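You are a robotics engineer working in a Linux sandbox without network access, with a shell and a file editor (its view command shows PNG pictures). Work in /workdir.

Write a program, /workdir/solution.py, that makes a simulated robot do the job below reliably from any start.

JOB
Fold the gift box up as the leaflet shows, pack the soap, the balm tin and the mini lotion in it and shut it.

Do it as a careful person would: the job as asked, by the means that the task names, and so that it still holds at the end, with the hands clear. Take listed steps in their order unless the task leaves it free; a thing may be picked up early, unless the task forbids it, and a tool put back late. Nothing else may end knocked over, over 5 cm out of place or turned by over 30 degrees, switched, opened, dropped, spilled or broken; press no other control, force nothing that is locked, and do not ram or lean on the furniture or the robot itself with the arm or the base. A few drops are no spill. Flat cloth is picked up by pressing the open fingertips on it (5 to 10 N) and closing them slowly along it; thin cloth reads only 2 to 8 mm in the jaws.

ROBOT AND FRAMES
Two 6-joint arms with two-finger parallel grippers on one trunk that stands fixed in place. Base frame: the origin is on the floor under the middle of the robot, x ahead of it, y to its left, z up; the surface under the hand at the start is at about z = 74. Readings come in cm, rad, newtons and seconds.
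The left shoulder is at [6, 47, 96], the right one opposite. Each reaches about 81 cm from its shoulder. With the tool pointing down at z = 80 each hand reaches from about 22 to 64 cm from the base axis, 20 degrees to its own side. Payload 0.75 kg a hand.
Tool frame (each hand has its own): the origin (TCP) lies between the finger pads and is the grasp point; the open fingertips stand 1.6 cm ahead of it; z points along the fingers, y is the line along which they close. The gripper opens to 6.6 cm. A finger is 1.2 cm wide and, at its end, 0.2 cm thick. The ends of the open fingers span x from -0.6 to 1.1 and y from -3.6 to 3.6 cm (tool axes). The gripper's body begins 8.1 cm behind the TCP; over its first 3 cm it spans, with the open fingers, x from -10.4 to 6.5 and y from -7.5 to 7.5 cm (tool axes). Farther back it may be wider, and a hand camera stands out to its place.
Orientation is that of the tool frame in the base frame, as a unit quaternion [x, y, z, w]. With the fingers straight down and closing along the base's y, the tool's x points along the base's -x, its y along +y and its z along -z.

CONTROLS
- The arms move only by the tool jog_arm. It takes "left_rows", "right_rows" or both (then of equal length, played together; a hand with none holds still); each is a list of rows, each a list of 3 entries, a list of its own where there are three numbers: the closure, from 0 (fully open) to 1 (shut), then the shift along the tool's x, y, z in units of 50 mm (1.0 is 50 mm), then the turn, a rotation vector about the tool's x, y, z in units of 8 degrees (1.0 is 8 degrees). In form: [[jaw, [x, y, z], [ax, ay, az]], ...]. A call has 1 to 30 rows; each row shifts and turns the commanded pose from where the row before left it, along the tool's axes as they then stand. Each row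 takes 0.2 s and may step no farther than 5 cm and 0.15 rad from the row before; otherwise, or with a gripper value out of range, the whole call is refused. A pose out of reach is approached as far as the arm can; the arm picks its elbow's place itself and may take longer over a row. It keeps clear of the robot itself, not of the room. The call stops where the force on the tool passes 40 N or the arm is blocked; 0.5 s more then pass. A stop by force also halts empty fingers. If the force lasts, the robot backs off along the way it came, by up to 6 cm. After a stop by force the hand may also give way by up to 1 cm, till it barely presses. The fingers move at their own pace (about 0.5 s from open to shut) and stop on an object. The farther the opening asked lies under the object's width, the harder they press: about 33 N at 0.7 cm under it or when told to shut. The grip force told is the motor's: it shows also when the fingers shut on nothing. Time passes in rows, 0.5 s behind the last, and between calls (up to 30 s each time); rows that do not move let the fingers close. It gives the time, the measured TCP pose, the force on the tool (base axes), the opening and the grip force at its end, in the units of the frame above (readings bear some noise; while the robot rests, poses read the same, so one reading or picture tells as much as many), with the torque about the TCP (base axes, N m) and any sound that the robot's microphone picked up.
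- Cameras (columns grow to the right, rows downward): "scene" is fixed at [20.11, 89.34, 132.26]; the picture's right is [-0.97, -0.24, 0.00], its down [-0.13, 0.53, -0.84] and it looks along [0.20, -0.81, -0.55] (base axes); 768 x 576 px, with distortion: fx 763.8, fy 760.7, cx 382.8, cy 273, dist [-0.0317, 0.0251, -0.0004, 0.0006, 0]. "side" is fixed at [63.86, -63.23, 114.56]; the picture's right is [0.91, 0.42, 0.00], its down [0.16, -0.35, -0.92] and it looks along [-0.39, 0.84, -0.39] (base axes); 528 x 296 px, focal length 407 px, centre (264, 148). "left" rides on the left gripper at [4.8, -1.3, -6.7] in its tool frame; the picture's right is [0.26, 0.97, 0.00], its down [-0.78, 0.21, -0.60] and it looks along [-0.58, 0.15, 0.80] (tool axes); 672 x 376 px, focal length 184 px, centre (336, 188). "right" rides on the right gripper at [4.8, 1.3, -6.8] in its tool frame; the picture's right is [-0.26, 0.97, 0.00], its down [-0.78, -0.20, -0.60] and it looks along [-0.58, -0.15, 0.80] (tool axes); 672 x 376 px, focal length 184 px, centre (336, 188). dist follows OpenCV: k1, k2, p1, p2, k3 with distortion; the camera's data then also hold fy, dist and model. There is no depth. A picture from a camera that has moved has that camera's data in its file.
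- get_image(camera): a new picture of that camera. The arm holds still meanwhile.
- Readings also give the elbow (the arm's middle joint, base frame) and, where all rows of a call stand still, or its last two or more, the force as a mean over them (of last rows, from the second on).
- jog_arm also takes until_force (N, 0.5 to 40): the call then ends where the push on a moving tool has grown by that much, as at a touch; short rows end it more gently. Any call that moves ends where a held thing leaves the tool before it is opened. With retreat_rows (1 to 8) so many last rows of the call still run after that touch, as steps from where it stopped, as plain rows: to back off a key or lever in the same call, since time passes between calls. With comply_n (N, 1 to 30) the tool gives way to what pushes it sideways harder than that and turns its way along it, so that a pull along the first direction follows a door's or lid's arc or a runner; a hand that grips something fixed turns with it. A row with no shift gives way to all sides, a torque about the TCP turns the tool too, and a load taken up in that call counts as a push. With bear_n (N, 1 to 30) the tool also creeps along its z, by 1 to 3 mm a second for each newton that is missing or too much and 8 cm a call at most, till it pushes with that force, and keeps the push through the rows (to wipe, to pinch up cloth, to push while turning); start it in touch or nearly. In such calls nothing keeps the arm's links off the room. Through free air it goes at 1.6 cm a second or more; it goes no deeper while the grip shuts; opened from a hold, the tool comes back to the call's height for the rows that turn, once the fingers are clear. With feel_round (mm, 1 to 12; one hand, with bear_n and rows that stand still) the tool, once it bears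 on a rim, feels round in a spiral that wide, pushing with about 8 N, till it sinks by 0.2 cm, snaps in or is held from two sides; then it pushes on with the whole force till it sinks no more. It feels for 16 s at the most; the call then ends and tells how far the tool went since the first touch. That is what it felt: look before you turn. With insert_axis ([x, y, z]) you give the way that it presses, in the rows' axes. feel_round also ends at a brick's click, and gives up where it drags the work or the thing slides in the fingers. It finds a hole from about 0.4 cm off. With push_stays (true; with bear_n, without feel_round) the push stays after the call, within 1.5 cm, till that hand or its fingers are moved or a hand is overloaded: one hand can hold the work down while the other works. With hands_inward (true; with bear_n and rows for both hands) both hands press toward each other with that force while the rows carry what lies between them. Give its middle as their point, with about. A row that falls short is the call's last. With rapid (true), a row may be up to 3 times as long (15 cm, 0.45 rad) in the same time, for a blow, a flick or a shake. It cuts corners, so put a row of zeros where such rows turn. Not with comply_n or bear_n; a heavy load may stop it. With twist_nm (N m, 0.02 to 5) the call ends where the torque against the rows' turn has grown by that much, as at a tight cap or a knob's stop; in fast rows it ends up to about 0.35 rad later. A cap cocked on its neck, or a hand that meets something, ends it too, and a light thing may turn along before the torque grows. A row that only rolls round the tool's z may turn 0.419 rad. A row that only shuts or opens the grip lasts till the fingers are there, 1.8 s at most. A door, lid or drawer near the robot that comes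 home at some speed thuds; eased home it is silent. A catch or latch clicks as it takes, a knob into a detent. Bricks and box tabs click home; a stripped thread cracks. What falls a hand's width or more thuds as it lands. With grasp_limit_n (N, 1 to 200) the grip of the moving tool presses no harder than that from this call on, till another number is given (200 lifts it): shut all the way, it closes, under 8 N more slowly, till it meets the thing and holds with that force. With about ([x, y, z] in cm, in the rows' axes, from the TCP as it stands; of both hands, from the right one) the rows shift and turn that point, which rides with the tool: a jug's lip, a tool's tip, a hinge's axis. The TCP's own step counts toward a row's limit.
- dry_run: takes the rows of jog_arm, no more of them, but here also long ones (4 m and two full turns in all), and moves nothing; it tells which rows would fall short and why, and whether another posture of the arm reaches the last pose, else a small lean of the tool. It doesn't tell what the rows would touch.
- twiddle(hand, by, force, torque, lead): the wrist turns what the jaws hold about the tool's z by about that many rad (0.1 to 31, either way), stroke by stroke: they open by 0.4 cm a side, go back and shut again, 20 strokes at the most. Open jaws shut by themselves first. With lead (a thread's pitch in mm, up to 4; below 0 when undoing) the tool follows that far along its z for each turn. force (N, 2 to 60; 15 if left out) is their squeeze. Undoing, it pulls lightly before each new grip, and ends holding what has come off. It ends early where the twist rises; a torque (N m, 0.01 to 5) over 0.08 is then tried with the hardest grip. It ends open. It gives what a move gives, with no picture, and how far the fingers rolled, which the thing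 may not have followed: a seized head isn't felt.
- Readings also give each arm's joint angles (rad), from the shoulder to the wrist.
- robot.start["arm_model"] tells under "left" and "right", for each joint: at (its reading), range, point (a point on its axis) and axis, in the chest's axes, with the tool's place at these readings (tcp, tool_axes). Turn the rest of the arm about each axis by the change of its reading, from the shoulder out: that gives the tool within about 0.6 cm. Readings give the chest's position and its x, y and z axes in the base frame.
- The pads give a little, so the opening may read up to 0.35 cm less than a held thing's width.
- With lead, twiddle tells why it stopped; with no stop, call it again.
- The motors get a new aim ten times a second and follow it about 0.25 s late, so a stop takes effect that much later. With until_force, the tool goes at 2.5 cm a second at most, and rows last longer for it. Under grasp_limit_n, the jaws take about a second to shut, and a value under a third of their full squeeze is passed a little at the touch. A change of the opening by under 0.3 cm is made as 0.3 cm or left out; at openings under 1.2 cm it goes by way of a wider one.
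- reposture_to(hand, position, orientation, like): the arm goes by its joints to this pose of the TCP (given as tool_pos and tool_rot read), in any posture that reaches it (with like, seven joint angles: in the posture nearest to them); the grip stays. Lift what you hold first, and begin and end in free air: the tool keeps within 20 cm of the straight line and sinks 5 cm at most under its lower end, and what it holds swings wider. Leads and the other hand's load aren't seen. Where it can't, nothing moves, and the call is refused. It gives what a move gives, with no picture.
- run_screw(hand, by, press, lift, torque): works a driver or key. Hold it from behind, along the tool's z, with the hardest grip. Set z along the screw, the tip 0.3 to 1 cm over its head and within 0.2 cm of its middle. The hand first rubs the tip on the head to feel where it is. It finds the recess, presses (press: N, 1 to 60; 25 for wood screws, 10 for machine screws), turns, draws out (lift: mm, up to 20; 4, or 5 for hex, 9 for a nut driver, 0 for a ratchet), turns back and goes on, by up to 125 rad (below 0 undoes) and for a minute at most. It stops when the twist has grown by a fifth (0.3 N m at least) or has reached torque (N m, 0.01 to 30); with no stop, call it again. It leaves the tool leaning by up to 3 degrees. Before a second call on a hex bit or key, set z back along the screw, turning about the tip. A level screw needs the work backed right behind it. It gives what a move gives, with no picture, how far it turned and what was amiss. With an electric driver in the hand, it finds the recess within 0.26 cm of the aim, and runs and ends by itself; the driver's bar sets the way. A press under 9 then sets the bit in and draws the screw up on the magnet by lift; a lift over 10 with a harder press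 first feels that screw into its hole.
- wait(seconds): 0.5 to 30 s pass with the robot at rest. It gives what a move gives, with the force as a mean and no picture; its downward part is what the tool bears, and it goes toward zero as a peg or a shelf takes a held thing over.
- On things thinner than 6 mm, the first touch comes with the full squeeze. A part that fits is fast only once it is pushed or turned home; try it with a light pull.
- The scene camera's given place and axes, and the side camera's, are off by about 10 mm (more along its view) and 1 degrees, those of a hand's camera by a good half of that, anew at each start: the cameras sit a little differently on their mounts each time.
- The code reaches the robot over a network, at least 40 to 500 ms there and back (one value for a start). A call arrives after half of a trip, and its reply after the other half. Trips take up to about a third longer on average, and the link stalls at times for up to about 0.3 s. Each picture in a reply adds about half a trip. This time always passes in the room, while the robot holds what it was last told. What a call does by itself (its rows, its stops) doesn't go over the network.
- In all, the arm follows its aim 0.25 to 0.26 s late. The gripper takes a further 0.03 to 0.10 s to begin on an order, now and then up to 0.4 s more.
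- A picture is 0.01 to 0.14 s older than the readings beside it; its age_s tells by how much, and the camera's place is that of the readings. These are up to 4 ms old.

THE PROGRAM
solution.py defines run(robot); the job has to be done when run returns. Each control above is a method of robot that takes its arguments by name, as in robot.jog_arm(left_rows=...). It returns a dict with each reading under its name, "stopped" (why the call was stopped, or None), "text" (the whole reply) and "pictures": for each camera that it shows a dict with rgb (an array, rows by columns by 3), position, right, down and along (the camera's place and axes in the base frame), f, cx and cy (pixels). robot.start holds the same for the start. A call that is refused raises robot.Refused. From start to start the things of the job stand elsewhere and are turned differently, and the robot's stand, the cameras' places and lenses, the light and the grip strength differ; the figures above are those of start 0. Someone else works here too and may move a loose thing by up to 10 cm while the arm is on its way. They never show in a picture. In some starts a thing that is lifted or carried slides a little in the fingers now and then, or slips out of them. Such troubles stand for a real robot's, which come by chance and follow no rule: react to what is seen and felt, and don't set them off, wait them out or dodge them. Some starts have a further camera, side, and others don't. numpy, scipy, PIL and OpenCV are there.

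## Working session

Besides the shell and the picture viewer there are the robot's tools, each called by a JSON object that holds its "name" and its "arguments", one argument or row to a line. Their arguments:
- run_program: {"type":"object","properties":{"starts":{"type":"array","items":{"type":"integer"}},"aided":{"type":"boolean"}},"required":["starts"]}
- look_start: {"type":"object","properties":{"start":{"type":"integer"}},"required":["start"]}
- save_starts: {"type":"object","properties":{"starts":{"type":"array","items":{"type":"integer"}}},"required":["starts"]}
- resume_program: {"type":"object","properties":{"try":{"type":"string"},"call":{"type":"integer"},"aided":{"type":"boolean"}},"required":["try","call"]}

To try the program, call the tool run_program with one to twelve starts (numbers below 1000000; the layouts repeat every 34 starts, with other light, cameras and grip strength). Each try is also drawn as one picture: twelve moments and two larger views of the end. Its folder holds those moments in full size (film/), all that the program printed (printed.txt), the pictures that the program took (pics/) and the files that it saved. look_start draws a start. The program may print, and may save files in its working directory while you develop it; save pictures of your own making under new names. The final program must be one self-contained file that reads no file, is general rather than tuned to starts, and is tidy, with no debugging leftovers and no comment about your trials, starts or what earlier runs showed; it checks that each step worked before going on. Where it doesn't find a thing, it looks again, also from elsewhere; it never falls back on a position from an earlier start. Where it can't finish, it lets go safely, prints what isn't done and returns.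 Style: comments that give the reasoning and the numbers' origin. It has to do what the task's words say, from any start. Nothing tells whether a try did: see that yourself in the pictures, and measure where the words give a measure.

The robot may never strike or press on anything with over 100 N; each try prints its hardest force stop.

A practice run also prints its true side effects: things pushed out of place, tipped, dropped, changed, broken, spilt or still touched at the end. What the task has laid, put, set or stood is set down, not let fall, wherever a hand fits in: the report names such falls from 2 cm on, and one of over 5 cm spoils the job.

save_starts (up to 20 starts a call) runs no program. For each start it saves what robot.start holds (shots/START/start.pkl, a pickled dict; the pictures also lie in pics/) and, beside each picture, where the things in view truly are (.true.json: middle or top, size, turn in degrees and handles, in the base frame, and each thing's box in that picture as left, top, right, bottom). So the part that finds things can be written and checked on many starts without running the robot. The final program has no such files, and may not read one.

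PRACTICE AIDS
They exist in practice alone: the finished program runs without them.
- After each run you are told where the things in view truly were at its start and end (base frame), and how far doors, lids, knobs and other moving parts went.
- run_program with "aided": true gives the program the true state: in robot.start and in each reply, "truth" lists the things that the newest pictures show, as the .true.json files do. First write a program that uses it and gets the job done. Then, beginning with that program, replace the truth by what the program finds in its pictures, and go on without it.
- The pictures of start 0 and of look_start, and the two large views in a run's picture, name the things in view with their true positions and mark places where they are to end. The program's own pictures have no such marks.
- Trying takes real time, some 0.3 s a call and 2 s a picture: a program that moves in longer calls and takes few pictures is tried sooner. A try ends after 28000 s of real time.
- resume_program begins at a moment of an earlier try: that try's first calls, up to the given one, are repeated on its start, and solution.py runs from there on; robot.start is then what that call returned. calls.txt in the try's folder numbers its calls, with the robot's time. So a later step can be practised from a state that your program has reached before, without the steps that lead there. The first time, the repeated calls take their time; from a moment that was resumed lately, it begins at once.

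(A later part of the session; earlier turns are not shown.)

```bash
cd /workdir; cat src/5_job.py
```

```text
# ---------------------------------------------------------------------------------------- packing and shutting

class Job(Folder):
    # Side by side, each with its length along X. They leave room for a finger beside each, and keep 1 cm from the
    # side walls and the front wall, where the wings and the flap come down.
    PLACES = {'soap': (-3.2, -1.4), 'tin': (4.4, -1.4), 'lotion': (0.5, 3.7)}
    STAND = (39, 17.5, 15)          # the box's place and heading, which leave bare table before it
    RELAY = V(35, 1.5, TABLE)       # where the hands pass things on if it is free: before the box, in reach of both
    GRIP = 0.7      # height of the fingertips over what a thing lies on
    # For things at the end of the reach, the mildest first: the hand's lean along the thing and across it, and a
    # skew of the jaws, which turn the thing as they shut.
    GRIPS = sorted(itertools.product(range(-40, 41, 8), range(-12, 13, 6), range(-36, 37, 12)),
                   key=lambda grip: np.abs(grip) @ (1, 3, 1.5))

    def sweep(self, arm, y, leans):
        """Pictures of the table round y. The fingers leave only a strip of the view free, so the hand pans outward."""
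        self.up(arm, 21)
        for outward in leans:
            arm.travel(V(38, y, 95), lean(-outward, 0, -EX), TIP, OPEN)
            self.go(settle=True)
            yield self.picture(arm.hand)

    def views(self, point):
        """Pictures of one place from both hands, each leaning toward its shoulder, and from the scene camera."""
        cams = []
        for arm, other, leans in ((self.left, self.right, (5, 30)), (self.right, self.left, (15, 35))):
            self.park(other, 19)
            way = unit((SHOULDER[arm.hand] - point) * (1, 1, 0))
            for R in (frame(-EZ * cosd(angle) - way * sind(angle), way) for angle in leans):
                if arm.reaches(point - 23 * R[:, 2], R):
                    self.up(arm, 19)
                    arm.travel(point - 23 * R[:, 2], R, TIP, OPEN)
                    self.go(settle=True)
                    cams.append(self.picture(arm.hand))
        self.park(self.right)
        return cams + [self.picture('scene')]

    def read_labels(self, name):
        """The point under a thing that lies label up, and its heading, looked for from place to place; or None."""
        for arm, y in ((self.right, -8), (self.left, 14), (self.right, -28), (self.left, 34)):
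            self.park(self.left if arm is self.right else self.right)
            for cam in self.sweep(arm, y, (20, 0, 38)):
                if found := find_lying(cam, name, V(44, y), 26):
                    return found
            if found := find_lying(self.picture('scene'), name, V(44, 0), 40):
                return found
        return None

    def search(self, name, places):
        """A thing's middle and axes, however it lies, where it shows best of these places; or None."""
        sure = 0.25 if name == 'tin' else 0.6       # see find_body
        best = (0.6 * sure,)
        for point in (V(x, y, TABLE) for x, y in places):
            cams = self.views(point)
            body = find_body(cams, name, self.world.poses(self.world.x), point, 10)
            best = max(best, body, key=lambda body: body[0])
            if best[0] > sure:
                break
            # Near the leaflet the colours tell little; a label that two views put in one place lies flat there.
            labels = filter(None, (find_lying(cam, name, point, 10) for cam in cams))
            for (under, yaw), (again, _) in itertools.combinations(labels, 2):
                if norm(under - again) < 0.6:
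                    return under + EZ * GOODS[name][0][2] / 2, rz(yaw)
        return best[1:] or None

    def locate(self, name):
        """The point under a thing and its heading. One that stands on edge is first laid flat."""
        for _ in range(5):
            body = name in self.last_known and self.search(name, [self.last_known.pop(name)[:2]])
            if not body and (found := self.read_labels(name)):
                return found
            body = body or self.search(name, itertools.product((34, 49), (17, 0, -17, 34)))
            if not body:
                raise Stuck(f'the {name} is not to be seen')
            middle, axes = body
            if abs(axes[2, 2]) > cosd(45):      # let go at that slant, it falls flat by itself
                under = V(*middle[:2], max(TABLE, middle[2] - GOODS[name][0][2] / 2))
                return under, math.degrees(math.atan2(axes[1, 0], axes[0, 0]))
            self.shove(name, middle, axes, 2)
        raise Stuck(f'the {name} does not lie flat')

    def inside(self, point, margin=0):
        x, y, _ = self.local(point)
        return abs(x) < HALF_X + margin and abs(y) < HALF_Y + margin

    def leeway(self, point, way):
        """How far it is from a point to a wall, going this way: 9 at most. Between its ears the back is open."""
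        steps = np.arange(0, 9, 0.1)
        x, y, _ = self.local(point + steps[:, None] * way).T
        hollow = (abs(x) < 8.5) & (y > -6.15) & ((y < 6.4) | (abs(x) < 2.6))
        return steps[(abs(x) < 8.8) & (y > -7.05) & (y < 6.7) & ~hollow].min(initial=9)

    def hemmed_in(self, name, under, R):
        """Whether a wall is in the way of the open fingers, whose outer faces slope by 23 degrees."""
        need = GOODS[name][0][1] / 2 + 0.4 + math.tan(math.radians(23)) * max(0, TABLE + FRONT - 1.3 - under[2])
        return any(self.leeway(under + x * R[:, 0], y * R[:, 1]) < need for x in (-0.9, 0.9) for y in (-1, 1))

    def holds(self, name, under, R):
        """Grips that no wall hinders, the planned one first. In the box they go along a thing, or round the tin."""
        length, width, _ = GOODS[name][0]
        shares = sorted(np.linspace(-1, 1, 13), key=abs) if self.inside(under) else [0]
        holds = [(under + 0.4 * u * (length - width) * R[:, 0], rz(90 * u * (name == 'tin')) @ R) for u in shares]
        return [hold for hold in holds if not self.hemmed_in(name, *hold)]

    @staticmethod
    def crowding(cam, name, under, R):
        """In tenths, how much of the room for the fingers is not the floor's red in a close picture."""
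        _, width, height = GOODS[name][0]
        room = V(*((x, side * (width / 2 + y), -height)
                   for x in (-0.9, -0.3, 0.3, 0.9) for y in (0.4, 0.7, 1) for side in (1, -1)))
        pixels = project(cam, under + room @ R.T)[None].astype(np.float32)
        return round(10 - 10 * is_red(cv2.remap(cam['tone'], pixels, None, cv2.INTER_LINEAR)).mean())

    def shove(self, name, middle, axes, k):
        """Push a thing along its axis k, by its upper edge, so that it comes off a wall or falls flat."""
        way = unit(axes[:, k] * (1, 1, 0))
        way = max(way, -way, key=lambda w: self.leeway(middle, w) + 0.01 * w @ (self.RELAY - middle))
        body = skin(name)[0] @ axes.T
        depth, top = -(body @ way).min(), middle[2] + body[:, 2].max()
        gap = self.leeway(middle, -way) - depth
        if gap >= 2:                                # the shut fingers push, their leading face upright
            opening, leans, behind, sink, push = 0, (-15, 0), depth + 0.9, 1.1, 3
        elif top > TABLE + 4.4:                     # as high as the wall: a finger on its top draws it over
            opening, leans, behind, sink, push = 0, (0, -15), -0.4, 0, 3.5
        elif gap > 0.9 and self.inside(middle):     # a push would take the box along, so the jaws spread the gap
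            opening, leans, behind, sink, push = 0, (20, 10), depth + gap - 0.5, 0.9, 1
        else:                                       # astride the wall, one finger wedges down between the two
            opening, leans, behind, sink, push = OPEN, (8, 0, -10), depth + gap, 1.3, 3
        start = V(*middle[:2], top - sink) - behind * way
        stances = [(arm, frame(-EZ * cosd(angle) - way * sind(angle), side * np.cross(EZ, way)))
                   for angle in leans for arm in self.arms for side in (1, -1)]
        arm, R = next(((arm, R) for arm, R in stances
                       if all(arm.reaches(start + (along - opening / 2) * way, R) for along in (0, push))),
                      (self.right, self.B @ self.reaching(self.right, self.local(start))))
        self.park(self.right if arm is self.left else self.left)
        above = V(*start[:2], max(top + 0.5, TABLE + 4.2))      # if it can, the finger meets the wall from the side
        self.over(arm, self.local(above + 0.5 * way), self.B.T @ R, TIP + EY * np.sign(R[:, 1] @ way) * opening / 2,
                  opening, 12)
        self.to(arm, self.local(above), n=2)
        self.to(arm, self.local(start), force=-3 * EZ, step=0.6)
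        self.to(arm, self.local(start + push * way), force=-3 * EZ, opening=opening or 2 * (push == 1), n=6)
        self.up(arm, 10)
        self.go()
        self.last_known[name] = middle + 3 * way
        self.look_at_lid()

    def turn_lengthwise(self, name, under, yaw):
        """Far out, the hand has to lean, and can then grip only what points toward the shoulder.

        A fingertip pushes the thing's farther end outward; it pivots a fifth of its length short of its middle.
        """
        arm, (length, width, _) = self.right, GOODS[name][0]
        outward, along = unit((under - SHOULDER['right']) * (1, 1, 0)), rz(yaw) @ EX
        along *= np.sign(along @ outward)
        sense = np.sign(np.cross(along, outward)[2])
        lever = (0.7 * length - 1) * along - (width / 2 + 1) * rz(90 * sense) @ along + 0.8 * EZ
        path = [self.local(under - 0.2 * length * along + rz(sense * angle) @ lever) for angle in range(0, 51, 10)]
        path = [(point, R) for point in path for R in [self.reaching(arm, point)]
                if arm.reaches(self.base(point), self.B @ R)]
        if name == 'tin' or along @ outward > cosd(25) or len(path) < 3:
            raise Stuck(f'the {name} is out of reach')
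        self.over(arm, *path[0], lowest_tip(path[0][1]), 0)
        for pose in (*path[1:], path[-2]):
            self.to(arm, *pose, n=2)
        self.up(arm)
        self.go()

    def lies_packed(self, name, under, yaw):
        """On the floor, and clear of where the wings and the flap come down."""
        length, width, _ = GOODS[name][0]
        c, s = abs(cosd(yaw - self.world.yaw)), abs(sind(yaw - self.world.yaw))
        half = V(length, width) / 2 if name == 'tin' else V(length * c + width * s, length * s + width * c) / 2
        middle = self.local(under)[:2]
        return under[2] < TABLE + 1 and all(middle - half > (-7.9, -5.4)) and all(middle + half < (7.9, 6.8))

    def bare_spot(self):
        """Bare table that both hands reach, with as much room round it as a thing and the open fingers need."""
        cams = [self.picture('scene'), *self.sweep(self.right, -2, (0, 20))]
        views = [top_view(cam, cam['tone'], V(38, 0, TABLE), 22, 0.5) for cam in cams]
        bare = np.any([is_table(cv2.blur(tone, (3, 3))) for tone, _ in views], 0)
        cells = views[0][1]
        if tin := find_lying(cams[1], 'tin', self.RELAY, 15):       # it is as green as the table
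            bare &= np.linalg.norm(cells - tin[0], axis=2) > 3
        room = cv2.distanceTransform(bare.astype(np.uint8), cv2.DIST_L2, 5) * 0.5
        left, right = (np.linalg.norm((cells - shoulder)[..., :2], axis=2) for shoulder in SHOULDER.values())
        # The left hand has to stand upright there, and both have to keep off the robot's own platform.
        barred = (left > 57) | (right > 62) | (cells[..., 0] < 30)
        score = np.minimum(room, 6) - 0.05 * np.linalg.norm(cells - self.RELAY, axis=2) - 9 * barred
        return cells.reshape(-1, 3)[score.argmax()]

    def plan(self, arm, name, under, yaw, goal):
        """The most upright grip that reaches both the thing and the goal: the hand's orientation at each, or None."""
        def reaches(point, R):
            return arm.reaches(point + self.GRIP * EZ, R) and arm.reaches(point + 7 * EZ, R)

        def bearing(point):
            return math.degrees(math.atan2(*(point - SHOULDER[arm.hand])[1::-1]))

        def twist(point, R):
            return abs(arm.solve(point + self.GRIP * EZ, R)[5])

        into_box = goal[2] > TABLE
        for along, across, skew in self.GRIPS[:1] if into_box else self.GRIPS:
            if (GOODS[name][0][1] + 1.2 * abs(sind(skew))) / cosd(skew) > OPEN - 1:
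                continue
            pairs = []
            for heading in range(0, 360, 30) if name == 'tin' else (yaw, yaw + 180):
                pick = rz(heading + skew) @ rot(EX, across) @ rot(EY, along) @ DOWN
                puts = ([self.B @ DOWN, self.B @ rz(180) @ DOWN] if into_box
                        else [rz(bearing(goal) - bearing(under)) @ pick])
                pairs += [(pick, put) for put in puts if reaches(under, pick) and reaches(goal, put)]
            if pairs:
                return min(pairs, key=lambda pair: (self.hemmed_in(name, under, pair[0]),
                                                    twist(under, pair[0]) + twist(goal, pair[1])))
        return None

    def spot(self, cam, name, under):
        """Find a thing that lies flat where it is expected, by its label or else by its colours; or near by."""
        found = find_good(cam, name, under, 1.2, 0.65)
        if not found:
            mean, middle, axes = find_body([cam], name, self.world.poses(self.world.x), under, 2, level=True)
            if mean > 0.4:
                found = V(*middle[:2], under[2]), math.degrees(math.atan2(axes[1, 0], axes[0, 0]))
        found = found or find_lying(cam, name, under, 12)
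        if found:
            self.last_known[name] = found[0]
        return found

    def lower(self, arm, point, R):
        self.over(arm, self.local(point), self.B.T @ R, TIP, None, 0)
        if self.at(arm, measured=True)[2] > self.local(point)[2] + 1:
            raise Bumped('something is in the way')

    def bring(self, arm, point, R, height):
        """Gently over at this height, and on down without a halt: a thing may slip out at any time."""
        self.up(arm, height)
        arm.travel(V(*point[:2], TABLE + height), R, pace=0.5)
        self.lower(arm, point + 0.5 * EZ, R)

    def set_down(self, arm, point):
        self.to(arm, self.local(point), force=-2 * EZ)
        self.go()
        self.to(arm, opening=arm.width + 0.9, n=3)
        self.up(arm, 10)
        self.go()

    def check_box(self):
        """The box is still where it was. If it doesn't show, the left hand rises for a look and comes back."""
        was, (p, R) = self.origin, self.left.pose(self.left.meant)
        hidden = not self.glance(1, 3, {})
        if hidden:
            self.look_at_lid()
        if norm(self.origin - was) > 1.5:
            raise Bumped('the box has moved')
        if hidden:
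            self.over(self.left, self.local(p + R @ TIP), self.B.T @ R, z=12)

    @staticmethod
    def check_grip(arm, name):
        if not -0.7 < arm.width - GOODS[name][0][1] < 1.2:
            raise Bumped(f'the {name} is not in the hand')

    def grasp(self, arm, name, point, R):
        """Take a thing across its width. Tells whether the fingers got down beside it."""
        if self.inside(point, 4):       # there is little room: the fingers get in line while still over the walls
            arm.travel(point + 5.5 * EZ, R, TIP, GOODS[name][0][1] + 0.9)
        try:
            self.lower(arm, point, R)
        except Bumped:
            self.let_go()
            return False
        self.to(arm, opening=0, n=4)
        self.go()
        self.check_grip(arm, name)
        return True

    def carry(self, arm, name, under, goal, pick, put):
        """Pick a thing up and set it down at goal; after a mishap, where it came from. Tells whether it went."""
        grip = EZ * max(self.GRIP, 0.2 + abs(pick[2, 1]) * OPEN / 2 + abs(pick[2, 0]) * 0.6)
        if not self.grasp(arm, name, under + grip, pick):
            return False
        # As low as clears the walls, which are 5.1 high, or the other things; so a slip is only a short fall.
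        height = self.at(arm, measured=True)[2] + (5.8 if self.inside(under) or self.inside(goal) else 3.8)
        try:
            self.bring(arm, goal + grip, put, height)
            self.check_grip(arm, name)
            self.set_down(arm, goal + grip)
        except Bumped:
            if arm.opening == 0 and arm.width > 2:
                arm.restart(arm.sent)
                self.bring(arm, under + grip, pick, height)
                self.set_down(arm, under + grip)
            raise
        finally:
            self.last_known[name] = self.base(self.at(arm, measured=True))
        return True

    def move_good(self, arm, name, cam, under, yaw, goal, pick, put):
        """Carry a thing by its freest grip, and see where it then lies. If the fingers find no room, push it along."""
        holds = [hold for hold in self.holds(name, under, pick) if arm.reaches(*hold)] or [(under, pick)]
        point, pick = min(holds, key=lambda hold: self.crowding(cam, name, *hold))
        if arm is self.left:
            self.check_box()
        if not self.carry(arm, name, point, goal + put @ pick.T @ (point - under), pick, put):
            self.shove(name, under + EZ * GOODS[name][0][2] / 2, rz(yaw), 0)
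            return None
        if arm is self.left:
            self.check_box()
        return self.spot(self.picture(arm.hand), name, goal)

    def advance(self, name, found):
        """Bring a thing one stage on. Gives where it is then seen, and whether it was set down in the box.

        Only the right hand reaches the board and only the left one stands upright over the box, so they relay.
        What has fallen into the box, or lies amiss there, is taken out and packed anew.
        """
        left, right = self.arms
        goal = self.base((*self.PLACES[name], CARD))
        arm = left if self.plan(left, name, *found, goal) else right
        boxing = arm is left and not self.inside(found[0])
        if not boxing:
            self.park(left)
            goal = self.bare_spot()
        if arm is left:
            self.park(right)
        for _ in range(3):
            was, plan = found[0], self.plan(arm, name, *found, goal)
            if not plan:
                if arm is right:
                    self.turn_lengthwise(name, *found)
                return self.spot(self.picture(arm.hand), name, was), False
            if not self.holds(name, was, plan[0]):
                self.shove(name, was + EZ * GOODS[name][0][2] / 2, self.B if name == 'tin' else rz(found[1]), 1)
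                return None, False
            self.over(arm, self.local(was + 6.2 * EZ), self.B.T @ plan[0], TIP, OPEN)       # for a close look
            cam = self.picture(arm.hand)
            found = self.spot(cam, name, was)
            if not found:
                break
            plan = self.plan(arm, name, *found, goal)
            if plan and norm((found[0] - was)[:2]) < 1.5:
                return self.move_good(arm, name, cam, *found, goal, *plan), boxing
        return found, False

    def pack_good(self, name):
        found = None
        for _ in range(14):
            try:
                self.stand_box(*self.STAND)
                found, boxed = self.advance(name, found or self.locate(name))
                if boxed and found and self.lies_packed(name, *found):
                    return
            except Bumped:
                found = None
                self.let_go()
                self.look_at_lid()

    def pack(self):
        """All three are looked at in the end; if one isn't in, those that lie off their places are packed anew."""
        astray = list(GOODS)
        for _ in range(3):
            for name in astray:
                self.pack_good(name)
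            self.up(self.left)
            self.left.travel(self.base((0, 2, 14)), self.B @ rz(90) @ DOWN, TIP, OPEN)
            self.go(settle=True)
            cam = self.picture('left')
            found = {name: self.spot(cam, name, self.base((*self.PLACES[name], CARD))) for name in GOODS}
            missing = [name for name in GOODS if not (found[name] and self.lies_packed(name, *found[name]))]
            if not missing:
                return
            astray = [name for name in GOODS
                      if name in missing or norm(self.local(found[name][0])[:2] - self.PLACES[name]) > 1]
        raise Stuck(f'the {missing[0]} is not in the box')

    # ---- shutting. Angles are the lid's against the table: 0 is wide open, 180 shut.

    @staticmethod
    def on_lid(angle, radius, gap=0, bent=0):
        """A point over the lid's outside. The back wall rises with the lid till it meets its ears, at 87."""
        return (V(0, HALF_Y, CARD / 2) + rot(EX, min(angle - bent, 87)) @ EY * BACK
                + rot(EX, angle) @ V(0, radius, -CARD / 2 - gap))

    def lid_push(self, angle, start=45, back=0, bent=0):
        """The left hand's front finger on the lid, ever nearer its crease, which leaves room for the right hand.

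        A lid that is bent already would fold on before the back wall rises, and land its wings on the ears:
        that one is pushed close to its crease till the wall is up.
        """
        radius = np.interp(angle - bent, *(((80, 92), (2, 5.3)) if bent else ((50, 145), (11.5, 5.3))))
        R = rot(EX, -np.interp(angle, (50, 90, 150, 168), (52, 44, 44, 38))) @ DOWN
        push = np.interp(angle - start, (0, 45), (0, 20)) / max(radius, 5.3)
        return dict(point=self.on_lid(angle, radius, 0, bent), R=R, tip=TIP - EY * np.sign(R[1, 1]) * 3.5,
                    force=rot(EX, angle) @ EZ * push - EY * back)

    def push_flap(self, lid, heading, force, gap=0, n=2):
        """The right fingertip on the flap, as far out as the front wall lets it.

        It pushes toward the lid's crease, so that the lid is neither drawn shut nor open.
        """
        edge, Q = self.on_lid(lid, LID, -CARD / 2), rot(EX, heading)
        point = edge + Q @ V(0, min(2.9, edge[2] - 6.3), -CARD / 2 - gap)
        self.to(self.right, point, tip=TIP - EX * np.interp(heading, (215, 235), (0, 0.6)),
                force=force * unit(self.on_lid(lid, 0) - point), n=n)

    LID_HAND = lean(-10, -45)       # the right hand, leaning out of the lid's way
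    LID_CREASES = ('back_wall', 'lid', 'flap')
    # Their angles when shut, ajar, sprung open late with the flap bent back or not, and sprung open early.
    LID_RESTS = ((87, 92, 88), (87, 77, 88), (52, 54, 25), (52, 48, 60), (48, 25, 60), (42, 0, 60))

    def lower_lid(self):
        """The left hand brings the lid over till the wings dip in, while the right one holds the box back."""
        left, right = self.arms
        (_, along, normal), start, bent = self.lid(), self.lid_angle(), self.world.angle('lid')
        bent *= bent > 25
        first = self.lid_push(start, start, bent=bent)
        self.over(left, first['point'] + 4.5 * along - 2.5 * normal, first['R'], first['tip'], OPEN, 21)
        self.to(left, first['point'] - 2 * normal)
        self.go(settle=True)
        self.over(right, (0, -6.55, 5.8), self.LID_HAND, lowest_tip(self.LID_HAND), 0)
        self.to(right, (0, -6.55, 4.95), force=-18 * EZ)
        self.go()
        for share in np.linspace(0, 1, 13):
            self.to(left, **self.lid_push(start + (max(144, bent + 92) - start) * share, start, bent=bent), n=2)
            self.to(right, force=(0, np.interp(share, (0, 0.45, 0.75, 1), (1, 5, 5, 1)), -18), n=2)
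        self.go()
        self.to(right)
        self.to(right, (0, -6.55, 6), n=2)      # straight up, or it draws the box along
        self.to(right, (0, -10, 7), n=3)
        self.go()

    def tuck_flap(self, start):
        """The flap rests too far out to clear the front wall, so it is held past square while the lid goes down.

        The left hand's rear finger then stands behind the back wall and takes the push.
        """
        left, right = self.arms
        heading = start + self.world.angle('flap')
        self.to(left, **self.lid_push(start), n=5)
        self.to(right, (0, -11, 11))
        self.go(settle=True)
        self.push_flap(start, heading, 0, gap=1.2, n=None)
        self.go(settle=True)
        for share in np.linspace(0, 1, 6):
            self.push_flap(start, heading + (262 - heading) * share, 7 * share)
            self.to(left, **self.lid_push(start, back=4 * share), n=2)
        self.go()
        for angle in np.linspace(start, 166, 5)[1:]:        # at 163 the flap's edge passes the wall's top
            self.push_flap(angle, np.interp(angle, (150, 162), (262, 270)), 8, n=3)
            self.to(left, **self.lid_push(angle, back=5), n=3)
        # The pushed flap props the lid up by some degrees, so the push eases and the lid sinks before the finger goes.
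        self.push_flap(166, 270, 3, n=6)
        self.to(left, **self.lid_push(171, back=3), n=3)
        self.go()
        self.to(right, (0, -8, 8))
        self.to(left, **self.lid_push(171), n=3)
        self.to(right, (0, -7.5, 10))
        self.to(right, self.on_lid(170, 11.3, 1.2), tip=lowest_tip(self.LID_HAND))
        self.go()
        self.to(right, self.on_lid(170, 11.3))
        self.go()
        self.to(left, self.at(left) + (0, 1, 1.5), n=4)

    def press_lid(self):
        """Nothing stops the lid at the rim, so it is pressed only till it is level. Tells whether it got there."""
        right, level = self.right, self.on_lid(180, 11.5)
        for force in (1, 3, 5):
            self.to(right, level, force=-force * EZ, n=6)
            self.go()
            above = self.at(right, measured=True)[2] - level[2]
            if above < 0.35 or above > 2.8:     # so high, the flap stands on the wall
                break
        if above < 0.6:
            self.robot.wait(seconds=5)
        self.up(right, 12)
        self.up(self.left, 14)
        self.go()
        return above < 0.6

    def lid_angle(self):
        return self.world.angle('back_wall') + self.world.angle('lid')

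    def shut(self):
        level = False

        def act():
            nonlocal level
            if self.lid_angle() < 90:
                self.stand_box(*self.STAND)
            level, start = False, self.lid_angle()
            self.doubts = {self.LID_CREASES: self.LID_RESTS, 'back_wall': between(32, 88), 'lid': between(0, 96),
                           'flap': between(14, 94)}     # a flap that lands on the wall is bent back
            if start < 140:
                self.lower_lid()
            else:
                R = rot(EX, -40) @ DOWN
                self.over(self.left, self.on_lid(150, 5.3) + (0, 1, 1), R, TIP - EY * np.sign(R[1, 1]) * 3.5, OPEN, 14)
                self.over(self.right, (0, -11, 11), self.LID_HAND, TIP, 0, 11)
            self.tuck_flap(np.clip(start, 150, 163))
            level = self.press_lid()
            self.expect(self.LID_CREASES, self.LID_RESTS[0 if level else 1], 3)
            self.park(self.right)
            self.look_at_lid()

        self.park(self.right)
        self.look_at_lid()
        # The finger tells that the lid got level, the pictures that it stayed: from above, only to about 15 degrees.
        self.repeat('the lid is not shut', 4, lambda: level and self.lid_angle() > 165, act)

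    def clear(self):
        self.park(self.left, 22)
        self.park(self.right)

    STEPS = ('survey', 'place_blank', 'raise_sides', 'fold_ears', 'crease_front', 'roll_front', 'raise_back',
             'fold_lid_tabs', 'pack', 'shut', 'clear')


def run(robot):
    job = Job(robot)
    for k, step in enumerate(job.STEPS):
        try:
            getattr(job, step)()
        except Exception as trouble:        # whatever it is, the hands must not stay on the box
            with contextlib.suppress(robot.Refused):
                job.let_go()
            print(f'Stopped: {trouble}. Not done: {", ".join(job.STEPS[k:]).replace("_", " ")}.')
            return
    print('The box is folded, packed and shut.')
```

```bash
cd /workdir; dev/mk final; wc -l solution.py; grep -n -i -E "debug|truth|pickle|trial|start [0-9]|open\(|RESUME|TODO" solution.py | head; awk 'length>120' solution.py | wc -l; python3 -m pyflakes solution.py 2>/dev/null | head; cp solution.py dev/solution_0815_final.py; cat src/1_base.py
```

```text
2130 solution.py
0
"""Fold the gift box as its leaflet shows, pack the soap, the tin and the lotion, and shut the lid.

Units are cm, N and degrees; joint angles are in rad. Most moves are given in the box frame: origin on the table
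under the middle of the box's floor, X along the front wall away from the robot, Y toward the lid, Z up.

Three facts shape the work:
- The hands are read some degrees off, so both arms are first calibrated against the blank's known outline.
- A crease gives elastically for about 12 degrees and then keeps only 0.55 to 0.6 of the angle it was held at,
  so whatever is to stand square is bent to about 145 degrees and held there for a while.
- The card is light and slides, so one hand holds it while the other folds.
"""
import contextlib
import itertools
import math

import cv2
import numpy as np
from scipy.ndimage import uniform_filter
from scipy.spatial import ConvexHull
from scipy.spatial.transform import Rotation

TABLE = 74.0            # height of the table, from the task
BOARD = TABLE + 0.8     # top of the board that the goods lie on
EX, EY, EZ = np.eye(3)


class Stuck(Exception):
    """A step can't be done."""


class Bumped(Exception):
    """A move was cut short: by force, by a slip, or at the end of an arm's reach."""


# ---------------------------------------------------------------------------------------------- geometry

def V(*numbers):
    return np.array(numbers, float)


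def norm(v):
    return float(np.linalg.norm(v))


def unit(v):
    return np.asarray(v, float) / norm(v)


def cosd(angle):
    return math.cos(math.radians(angle))


def sind(angle):
    return math.sin(math.radians(angle))


def between(low, high):
    """Angles to try for a crease: close enough together for the edge fit to take over."""
    return range(low, high + 1, 4)


def turn(rotvec):
    return cv2.Rodrigues(np.asarray(rotvec, float))[0]


def rot(axis, angle):
    return turn(unit(axis) * math.radians(angle))


def rz(angle):
    return rot(EZ, angle)


def frame(z, x):
    """The tool orientation whose fingers point along z and whose x lies nearest to the given one."""
    z = unit(z)
    x = unit(x - z * (x @ z))
    return np.column_stack([x, np.cross(z, x), z])


def lean(toward_x, toward_y, x=-EY):
    """Fingers down, the wrist leaning by these angles. By default the jaws close along X."""
    return frame(-V(math.tan(math.radians(toward_x)), math.tan(math.radians(toward_y)), 1), x)


DOWN = frame(-EZ, -EX)      # fingers straight down, jaws along Y
TIP = V(0.25, 0, 1.6)       # middle of the fingertips' edge in the tool frame, from the task
OPEN = 6.6                  # the widest opening


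def lowest_tip(R, side=None, opening=0.0):
    """The lower corner of a leaning fingertip, which is 1.2 wide: of the finger on the given side, if open."""
    y = 0 if side is None else np.sign(R[:, 1] @ side) * opening / 2
    return V(TIP[0] + 0.6 * np.clip(-5 * R[2, 0], -1, 1), y, TIP[2])


# -------------------------------------------------------------------------------------------- kinematics
# Lengths and axes are those of robot.start["arm_model"]; of the seven joints that are read, the third is fixed.

SHOULDER = {'left': V(6, 47, 96), 'right': V(6, -47, 96)}
JOINT_SIGNS = {'left': V(-1, 1, 1, -1, 1, -1), 'right': np.ones(6)}
UPPER_ARM, ELBOW_SKEW = math.hypot(30, 6), math.atan2(6, 30)
FOREARM, HAND = 30.0, 19.98
FLANGE = V([0, 0, 1], [0, 1, 0], [-1, 0, 0])


def joints(hand, reply):
    return V(*reply[hand + '_joint angles'])[[0, 1, 3, 4, 5, 6]] * JOINT_SIGNS[hand]


def forward(hand, q):
    """The TCP's place and orientation, and its Jacobian (shift over turn)."""
    shoulder = turn(EZ * q[0])
    elbow = SHOULDER[hand] + shoulder @ V(math.sin(q[1] + ELBOW_SKEW), 0, math.cos(q[1] + ELBOW_SKEW)) * UPPER_ARM
    fore = shoulder @ turn(EY * (q[1] + q[2] - math.pi / 2))
    wrist = elbow + FOREARM * fore[:, 0]
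    rolled = fore @ turn(EX * q[3])
    bent = rolled @ turn(EY * q[4])
    R = bent @ turn(EX * q[5]) @ FLANGE
    p = wrist + HAND * R[:, 2]
    axes = V(EZ, shoulder[:, 1], shoulder[:, 1], fore[:, 0], rolled[:, 1], bent[:, 0])
    points = V(SHOULDER[hand], SHOULDER[hand], elbow, wrist, wrist, wrist)
    return p, R, np.c_[np.cross(axes, p - points), axes].T


def inverse(hand, p, R):
    """The joints for a TCP pose, elbow up and wrist bent down; None if it is out of reach."""
    wrist = p - HAND * R[:, 2] - SHOULDER[hand]
    d = norm(wrist)
    if d > UPPER_ARM + FOREARM - 1e-3:
        return None
    q0 = math.atan2(wrist[1], wrist[0])
    q1 = math.acos(wrist[2] / d) - math.acos((UPPER_ARM**2 + d * d - FOREARM**2) / (2 * UPPER_ARM * d)) - ELBOW_SKEW
    q2 = math.pi - math.acos((UPPER_ARM**2 + FOREARM**2 - d * d) / (2 * UPPER_ARM * FOREARM)) + ELBOW_SKEW
    M = (turn(EZ * q0) @ turn(EY * (q1 + q2 - math.pi / 2))).T @ R @ FLANGE.T
    return V(q0, q1, q2, math.atan2(M[1, 0], -M[2, 0]), math.acos(np.clip(M[0, 0], -1, 1)),
             math.atan2(M[0, 1], M[0, 2]))


# ---------------------------------------------------------------------------------------------- the card
# Measured on the flat blank, in the box frame. The ears hang on the side walls, the wings and the flap on the lid.

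CARD = 0.27                         # thickness
HALF_X, HALF_Y = 8.65, 6.9          # the floor's creases
SIDE, EAR_Y = 4.76, 6.57            # height of a side wall; where its ears hinge
FRONT, TOP = 4.82, 0.68             # height of the front wall; width of its top
BACK, LID, WING_X = 4.81, 12.79, 8.17   # height of the back wall; depth and half width of the lid
SIDES = {'far': 1, 'near': -1}      # the sign of X


def cut_blank():
    """Per panel: its parent, a point of its crease, the axis that it folds up about, and its outline."""
    def both(points):
        return points + [(-x, y) for x, y in points[::-1]]

    panels = {
        'floor': (None, None, None, both([(HALF_X, -HALF_Y), (HALF_X, HALF_Y)])),
        'front_wall': ('floor', -EY * HALF_Y, -EX, both([(8.6, -6.9), (8.6, -11.72)])),
        'wall_top': ('front_wall', -EY * 11.72, -EX, both([(8.4, -11.72), (8.4, -12.4)])),
        'inner_wall': ('wall_top', -EY * 12.4, -EX, both([(8.35, -12.4), (8.05, -16.9)])),
        'back_wall': ('floor', EY * HALF_Y, EX, both([(8.5, 6.9), (8.5, 11.71)])),
        'lid': ('back_wall', EY * 11.71, EX, both([(WING_X, 11.71), (WING_X, 24.5)])),
        'flap': ('lid', EY * 24.5, EX, both([(7.66, 24.5), (6.46, 28.34)]))}
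    for end, s in SIDES.items():
        for name, parent, point, axis, outline in (
                ('side', 'floor', EX * s * HALF_X, -EY * s,
                 [(8.65, -6.57), (13.41, -6.57), (13.41, 6.57), (8.65, 6.57)]),
                ('front_ear', end + '_side', -EY * EAR_Y, -EX,
                 [(8.88, -6.57), (13.2, -6.57), (13.2, -10.7), (12.25, -12.45), (8.88, -12.45)]),
                ('back_ear', end + '_side', EY * EAR_Y, EX,
                 [(8.88, 6.57), (13.2, 6.57), (13.2, 10.2), (12.2, 12.05), (8.88, 12.05)]),
                ('wing', 'lid', EX * s * WING_X, -EY * s,
                 [(8.17, 12.36), (9.3, 12.7), (10.2, 13.55), (11.17, 14.88), (12.1, 16.7), (12.1, 22.27),
                  (8.17, 23.65)])):
            panels[f'{end}_{name}'] = (parent, point, axis, [(s * x, y) for x, y in outline])
    return {name: (*hinge, np.c_[outline, np.zeros(len(outline))]) for name, (*hinge, outline) in panels.items()}


PANELS = cut_blank()
CREASES = list(PANELS)[1:]


def hangs_on(panel, crease):
    return panel is not None and (panel == crease or hangs_on(PANELS[panel][0], crease))


def edges_of(outline):
    """Start, end and outward normal of each edge of a convex outline."""
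    for a, b in zip(outline, np.roll(outline, -1, 0)):
        out = np.cross(unit(b - a), EZ)
        yield a, b, out * np.sign(out @ (a - outline.mean(0)))


FENCES = [V(*[(*out, out @ a) for a, _, out in edges_of(outline)]) for *_, outline in PANELS.values()]


def within(k, points):
    """Which of these points of the flat blank lie on panel k."""
    return (points @ FENCES[k][:, :3].T < FENCES[k][:, 3]).all(1)


def sample_rims():
    """A point every 0.45 cm round each panel: its panel, its place, the edge's direction and outward normal."""
    rows = [(k, *(a + (b - a) * u), *unit(b - a), *out)
            for k, (*_, outline) in enumerate(PANELS.values()) for a, b, out in edges_of(outline)
            for n in [int(norm(b - a) / 0.45)] for u in (np.arange(n) + 0.5) / n]
    rows = V(*rows)
    return rows[:, 0].astype(int), rows[:, 1:4], rows[:, 4:7], rows[:, 7:]


OWNER, RIM, ALONG, OUTWARD = sample_rims()
IS_CUT = ~np.any([within(k, RIM + 0.03 * OUTWARD) for k in range(len(PANELS))], 0)     # else it is a crease
MOVES_WITH = np.array([[hangs_on(panel, crease) for crease in CREASES] for panel in PANELS])[OWNER]


def fold_up(origin, B, angles):
    """Per panel the rotation and shift that take the flat blank's middle plane into the base frame."""
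    poses = {'floor': (B, origin + B[:, 2] * CARD / 2)}
    for name, angle in zip(CREASES, angles):
        parent, point, axis, _ = PANELS[name]
        R, t = poses[parent]
        Q = rot(axis, angle)
        poses[name] = (R @ Q, t + R @ (point - Q @ point))
    return poses


def slabs(poses):
    """The corners of both faces of each panel."""
    return [np.r_[PANELS[name][3] - EZ * CARD / 2, PANELS[name][3] + EZ * CARD / 2] @ R.T + t
            for name, (R, t) in poses.items()]
```

{"name": "run_program", "arguments": {
  "starts": [1013,1014,1015,1016,1017,1018,1019,1020,1021,1022,1023,1024]
}}

```text
start 1013: the program ran to its end; ended at 852 s after 393 calls; force stops 0; side effects: none; picture: runs/122_start1013/film.png
truly, at the start (base frame, cm): gift box middle [34.6, 11.3, 74.1], turned -19.0 degrees; soap middle [44.9, -34.1, 75.9], turned -177.0 degrees; gift box inside top [34.7, 11.5, 74.3], turned -19.0 degrees; balm tin middle [44.3, -25.3, 75.8], turned 167.0 degrees; mini lotion middle [45.8, -16.5, 75.9], turned -98.0 degrees; gift box front wall middle [31.5, 2.5, 74.1], turned to -0.0 degrees (shut 90.0, open 0.0); gift box wall top middle [30.6, -0.1, 74.1], turned to -0.0 degrees (shut 90.0, open 0.0); gift box right side middle [45.1, 7.7, 74.1], turned to 0.0 degrees (shut 90.0, open 0.0); parts board middle [45.3, -25.3, 74.4], turned 177.0 degrees; gift box inner wall middle [29.8, -2.6, 74.1], turned to 0.0 degrees (shut 90.0, open 0.0); gift box right front ear middle [41.9, -1.3, 74.1], turned to -0.0 degrees (shut 90.0, open 0.0); gift box left side middle [24.2, 15.0, 74.1], turned to 0.0 degrees (shut 90.0, open 0.0); gift box back wall middle [37.7, 20.1, 74.1], turned to -0.0 degrees (shut 90.0, open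 0.0); gift box left front ear middle [21.1, 6.0, 74.1], turned to -0.0 degrees (shut 90.0, open 0.0); gift box right back ear middle [48.1, 16.4, 74.1], turned to 0.0 degrees (shut 90.0, open 0.0); gift box left back ear middle [27.3, 23.7, 74.1], turned to 0.0 degrees (shut 90.0, open 0.0)
truly, at the end (base frame, cm): gift box middle [39.2, 16.9, 74.1], turned 13.0 degrees; soap middle [36.8, 14.7, 75.4], turned 12.0 degrees; gift box inside top [39.2, 17.1, 74.3], turned 13.0 degrees; balm tin middle [43.9, 16.7, 75.3], turned -91.0 degrees; mini lotion middle [39.1, 20.8, 75.4], turned -76.0 degrees; parts board middle [45.3, -25.3, 74.4], turned 177.0 degrees; gift box back wall middle [37.6, 23.8, 76.6], turned to 87.5 degrees (shut 90.0, open 0.0); gift box left back ear middle [31.9, 22.0, 76.6], turned to 89.6 degrees (shut 90.0, open 0.0); gift box right back ear middle [43.6, 24.7, 76.6], turned to 89.6 degrees (shut 90.0, open 0.0); gift box lid middle [39.0, 17.6, 78.9], turned to 92.7 degrees (shut 90.0, open 0.0); gift box left lid wing middle [31.0, 15.5, 77.1], turned to 87.7 degrees (shut 90.0, open 0.0); gift box right lid wing middle [47.2, 19.2, 77.1], turned to 87.7 degrees (shut 90.0, open 0.0); gift box left side middle [30.7, 15.0, 76.6], turned to 89.2 degrees (shut 90.0, open 0.0); gift box right side middle [47.7, 18.9, 76.6], turned to 89.2 degrees (shut 90.0, open 0.0); gift box wall top middle [40.7, 10.5, 79.0], turned to 88.7 degrees (shut 90.0, open 0.0); gift box lid flap middle [40.5, 11.3, 76.9], turned to 87.0 degrees (shut 90.0, open 0.0)
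truly, parts that move: gift box front wall turns from 90 (shut) to 0 (open) degrees: -0 at the start, -2 to 90.6 on the way, 89.4 at the end; gift box wall top turns from 90 (shut) to 0 (open) degrees: -0 at the start, -0.3 to 97.6 on the way, 88.7 at the end; gift box right side turns from 90 (shut) to 0 (open) degrees: 0 at the start, 0 to 143.3 on the way, 89.2 at the end; gift box inner wall turns from 90 (shut) to 0 (open) degrees: 0 at the start, 0 to 109.5 on the way, 90.4 at the end; gift box right front ear turns from 90 (shut) to 0 (open) degrees: -0 at the start, -20.2 to 150.1 on the way, 89.6 at the end; gift box left side turns from 90 (shut) to 0 (open) degrees: 0 at the start, 0 to 143.7 on the way, 89.2 at the end; gift box back wall turns from 90 (shut) to 0 (open) degrees: -0 at the start, -1.3 to 90.5 on the way, 87.5 at the end; gift box left front ear turns from 90 (shut) to 0 (open) degrees: -0 at the start, -21.5 to 150 on the way, 89.6 at the end
The box is folded, packed and shut.

start 1014: the program ran to its end; ended at 939 s after 410 calls; force stops 0; side effects: none; picture: runs/122_start1014/film.png
truly, at the start (base frame, cm): gift box middle [44.5, 18.3, 74.1], turned -31.0 degrees; soap middle [46.9, -16.2, 75.9], turned 75.0 degrees; gift box inside top [44.6, 18.5, 74.3], turned -31.0 degrees; balm tin middle [55.5, -18.5, 75.8], turned 59.0 degrees; mini lotion middle [63.3, -22.6, 75.9], turned 154.0 degrees; gift box left side middle [35.0, 24.0, 74.1], turned to 0.0 degrees (shut 90.0, open 0.0); gift box left front ear middle [30.1, 15.9, 74.1], turned to -0.0 degrees (shut 90.0, open 0.0); gift box front wall middle [39.7, 10.3, 74.1], turned to -0.0 degrees (shut 90.0, open 0.0); gift box wall top middle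 [38.3, 8.0, 74.1], turned to -0.0 degrees (shut 90.0, open 0.0); gift box inner wall middle [36.9, 5.7, 74.1], turned to 0.0 degrees (shut 90.0, open 0.0); gift box left back ear middle [39.8, 32.0, 74.1], turned to 0.0 degrees (shut 90.0, open 0.0); gift box back wall middle [49.3, 26.3, 74.1], turned to -0.0 degrees (shut 90.0, open 0.0); gift box right side middle [54.0, 12.6, 74.1], turned to 0.0 degrees (shut 90.0, open 0.0); gift box right front ear middle [49.1, 4.5, 74.1], turned to -0.0 degrees (shut 90.0, open 0.0); parts board middle [55.1, -19.4, 74.4], turned 69.0 degrees; gift box right back ear middle [58.7, 20.6, 74.1], turned to 0.0 degrees (shut 90.0, open 0.0)
truly, at the end (base frame, cm): gift box middle [39.5, 16.9, 74.1], turned 15.0 degrees; soap middle [37.2, 14.7, 75.4], turned -169.0 degrees; gift box inside top [39.4, 17.1, 74.3], turned 15.0 degrees; balm tin middle [43.7, 16.8, 75.3], turned 162.0 degrees; mini lotion middle [38.9, 20.9, 75.4], turned -76.0 degrees; gift box back wall middle [37.6, 23.7, 76.6], turned to 87.5 degrees (shut 90.0, open 0.0); gift box left back ear middle [32.0, 21.8, 76.6], turned to 89.5 degrees (shut 90.0, open 0.0); gift box right back ear middle [43.5, 24.9, 76.6], turned to 89.5 degrees (shut 90.0, open 0.0); gift box lid middle [39.3, 17.6, 78.8], turned to 93.7 degrees (shut 90.0, open 0.0); gift box left lid wing middle [31.3, 15.2, 77.0], turned to 87.7 degrees (shut 90.0, open 0.0); gift box right lid wing middle [47.3, 19.5, 77.0], turned to 87.7 degrees (shut 90.0, open 0.0); parts board middle [55.1, -19.4, 74.4], turned 69.0 degrees; gift box left side middle [31.1, 14.7, 76.6], turned to 89.4 degrees (shut 90.0, open 0.0); gift box right side middle [47.8, 19.2, 76.6], turned to 89.4 degrees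 (shut 90.0, open 0.0); gift box wall top middle [41.1, 10.6, 79.0], turned to 88.0 degrees (shut 90.0, open 0.0); gift box lid flap middle [40.9, 11.4, 76.7], turned to 86.0 degrees (shut 90.0, open 0.0)
truly, parts that move: gift box left side turns from 90 (shut) to 0 (open) degrees: 0 at the start, 0 to 140.6 on the way, 89.4 at the end; gift box left front ear turns from 90 (shut) to 0 (open) degrees: -0 at the start, -12.7 to 150.6 on the way, 89.6 at the end; gift box front wall turns from 90 (shut) to 0 (open) degrees: -0 at the start, -2.9 to 90.6 on the way, 89.4 at the end; gift box wall top turns from 90 (shut) to 0 (open) degrees: -0 at the start, -0.3 to 96.8 on the way, 88 at the end; gift box inner wall turns from 90 (shut) to 0 (open) degrees: 0 at the start, 0 to 110.1 on the way, 91.2 at the end; gift box left back ear turns from 90 (shut) to 0 (open) degrees: 0 at the start, -12.7 to 149.7 on the way, 89.5 at the end; gift box back wall turns from 90 (shut) to 0 (open) degrees: -0 at the start, -1.3 to 90.5 on the way, 87.5 at the end; gift box right side turns from 90 (shut) to 0 (open) degrees: 0 at the start, 0 to 140.8 on the way, 89.4 at the end
The box is folded, packed and shut.

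start 1015: the program ran to its end; ended at 839 s after 423 calls; force stops 0; side effects: none; picture: runs/122_start1015/film.png
truly, at the start (base frame, cm): gift box middle [42.0, 16.3, 74.1], turned -28.0 degrees; soap middle [45.0, -11.5, 75.9], turned 117.0 degrees; gift box inside top [42.1, 16.4, 74.3], turned -28.0 degrees; balm tin middle [52.9, -7.4, 75.8], turned 101.0 degrees; mini lotion middle [61.4, -5.3, 75.9], turned -164.0 degrees; gift box left side middle [32.2, 21.5, 74.1], turned to 0.0 degrees (shut 90.0, open 0.0); gift box front wall middle [37.6, 8.1, 74.1], turned to -0.0 degrees (shut 90.0, open 0.0); gift box left front ear middle [27.8, 13.1, 74.1], turned to -0.0 degrees (shut 90.0, open 0.0); gift box back wall middle [46.4, 24.5, 74.1], turned to -0.0 degrees (shut 90.0, open 0.0); gift box left back ear middle [36.6, 29.7, 74.1], turned to 0.0 degrees (shut 90.0, open 0.0); parts board middle [53.2, -8.3, 74.4], turned 111.0 degrees; gift box wall top middle [36.3, 5.6, 74.1], turned to -0.0 degrees (shut 90.0, open 0.0); gift box inner wall middle [35.0, 3.3, 74.1], turned to 0.0 degrees (shut 90.0, open 0.0); gift box right side middle [51.8, 11.0, 74.1], turned to 0.0 degrees (shut 90.0, open 0.0); gift box right front ear middle [47.2, 2.7, 74.1], turned to -0.0 degrees (shut 90.0, open 0.0); gift box right back ear middle [56.1, 19.2, 74.1], turned to 0.0 degrees (shut 90.0, open 0.0)
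truly, at the end (base frame, cm): gift box middle [39.4, 17.0, 74.1], turned 14.0 degrees; soap middle [36.9, 15.4, 75.4], turned -165.0 degrees; gift box inside top [39.3, 17.2, 74.3], turned 14.0 degrees; balm tin middle [43.8, 17.1, 75.3], turned -166.0 degrees; mini lotion middle [63.0, -4.9, 75.9], turned 159.0 degrees; gift box lid flap middle [34.6, 36.4, 87.5], turned to 58.6 degrees (shut 90.0, open 0.0); parts board middle [53.2, -8.3, 74.4], turned 111.0 degrees; gift box lid middle [35.7, 32.0, 81.4], turned to 0.0 degrees (shut 90.0, open 0.0); gift box left lid wing middle [27.9, 29.1, 83.0], turned to 87.8 degrees (shut 90.0, open 0.0); gift box right lid wing middle [43.9, 33.1, 83.0], turned to 87.9 degrees (shut 90.0, open 0.0); gift box right front ear middle [46.6, 12.0, 76.6], turned to 89.6 degrees (shut 90.0, open 0.0); gift box back wall middle [37.3, 25.5, 75.7], turned to 40.5 degrees (shut 90.0, open 0.0); gift box wall top middle [41.0, 10.6, 79.0], turned to 87.6 degrees (shut 90.0, open 0.0); gift box front wall middle [41.1, 10.3, 76.6], turned to 89.4 degrees (shut 90.0, open 0.0); gift box left back ear middle [31.9, 22.1, 76.6], turned to 86.3 degrees (shut 90.0, open 0.0); gift box inner wall middle [40.9, 11.0, 76.6], turned to 91.5 degrees (shut 90.0, open 0.0)
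truly, parts that move: gift box left side turns from 90 (shut) to 0 (open) degrees: 0 at the start, 0 to 144.3 on the way, 89.2 at the end; gift box front wall turns from 90 (shut) to 0 (open) degrees: -0 at the start, -1.5 to 90.4 on the way, 89.4 at the end; gift box left front ear turns from 90 (shut) to 0 (open) degrees: -0 at the start, -23 to 150.5 on the way, 89.6 at the end; gift box back wall turns from 90 (shut) to 0 (open) degrees: -0 at the start, -1.4 to 44.6 on the way, 40.5 at the end; gift box left back ear turns from 90 (shut) to 0 (open) degrees: 0 at the start, -23 to 149.7 on the way, 86.3 at the end; gift box wall top turns from 90 (shut) to 0 (open) degrees: -0 at the start, -0.4 to 97.1 on the way, 87.6 at the end; gift box inner wall turns from 90 (shut) to 0 (open) degrees: 0 at the start, 0 to 110.5 on the way, 91.5 at the end; gift box right side turns from 90 (shut) to 0 (open) degrees: 0 at the start, 0 to 143.7 on the way, 89.2 at the end
Stopped: the lotion is out of reach. Not done: pack, shut, clear.

start 1016: the program ran to its end; ended at 807 s after 375 calls; force stops 0; side effects: none; picture: runs/122_start1016/film.png
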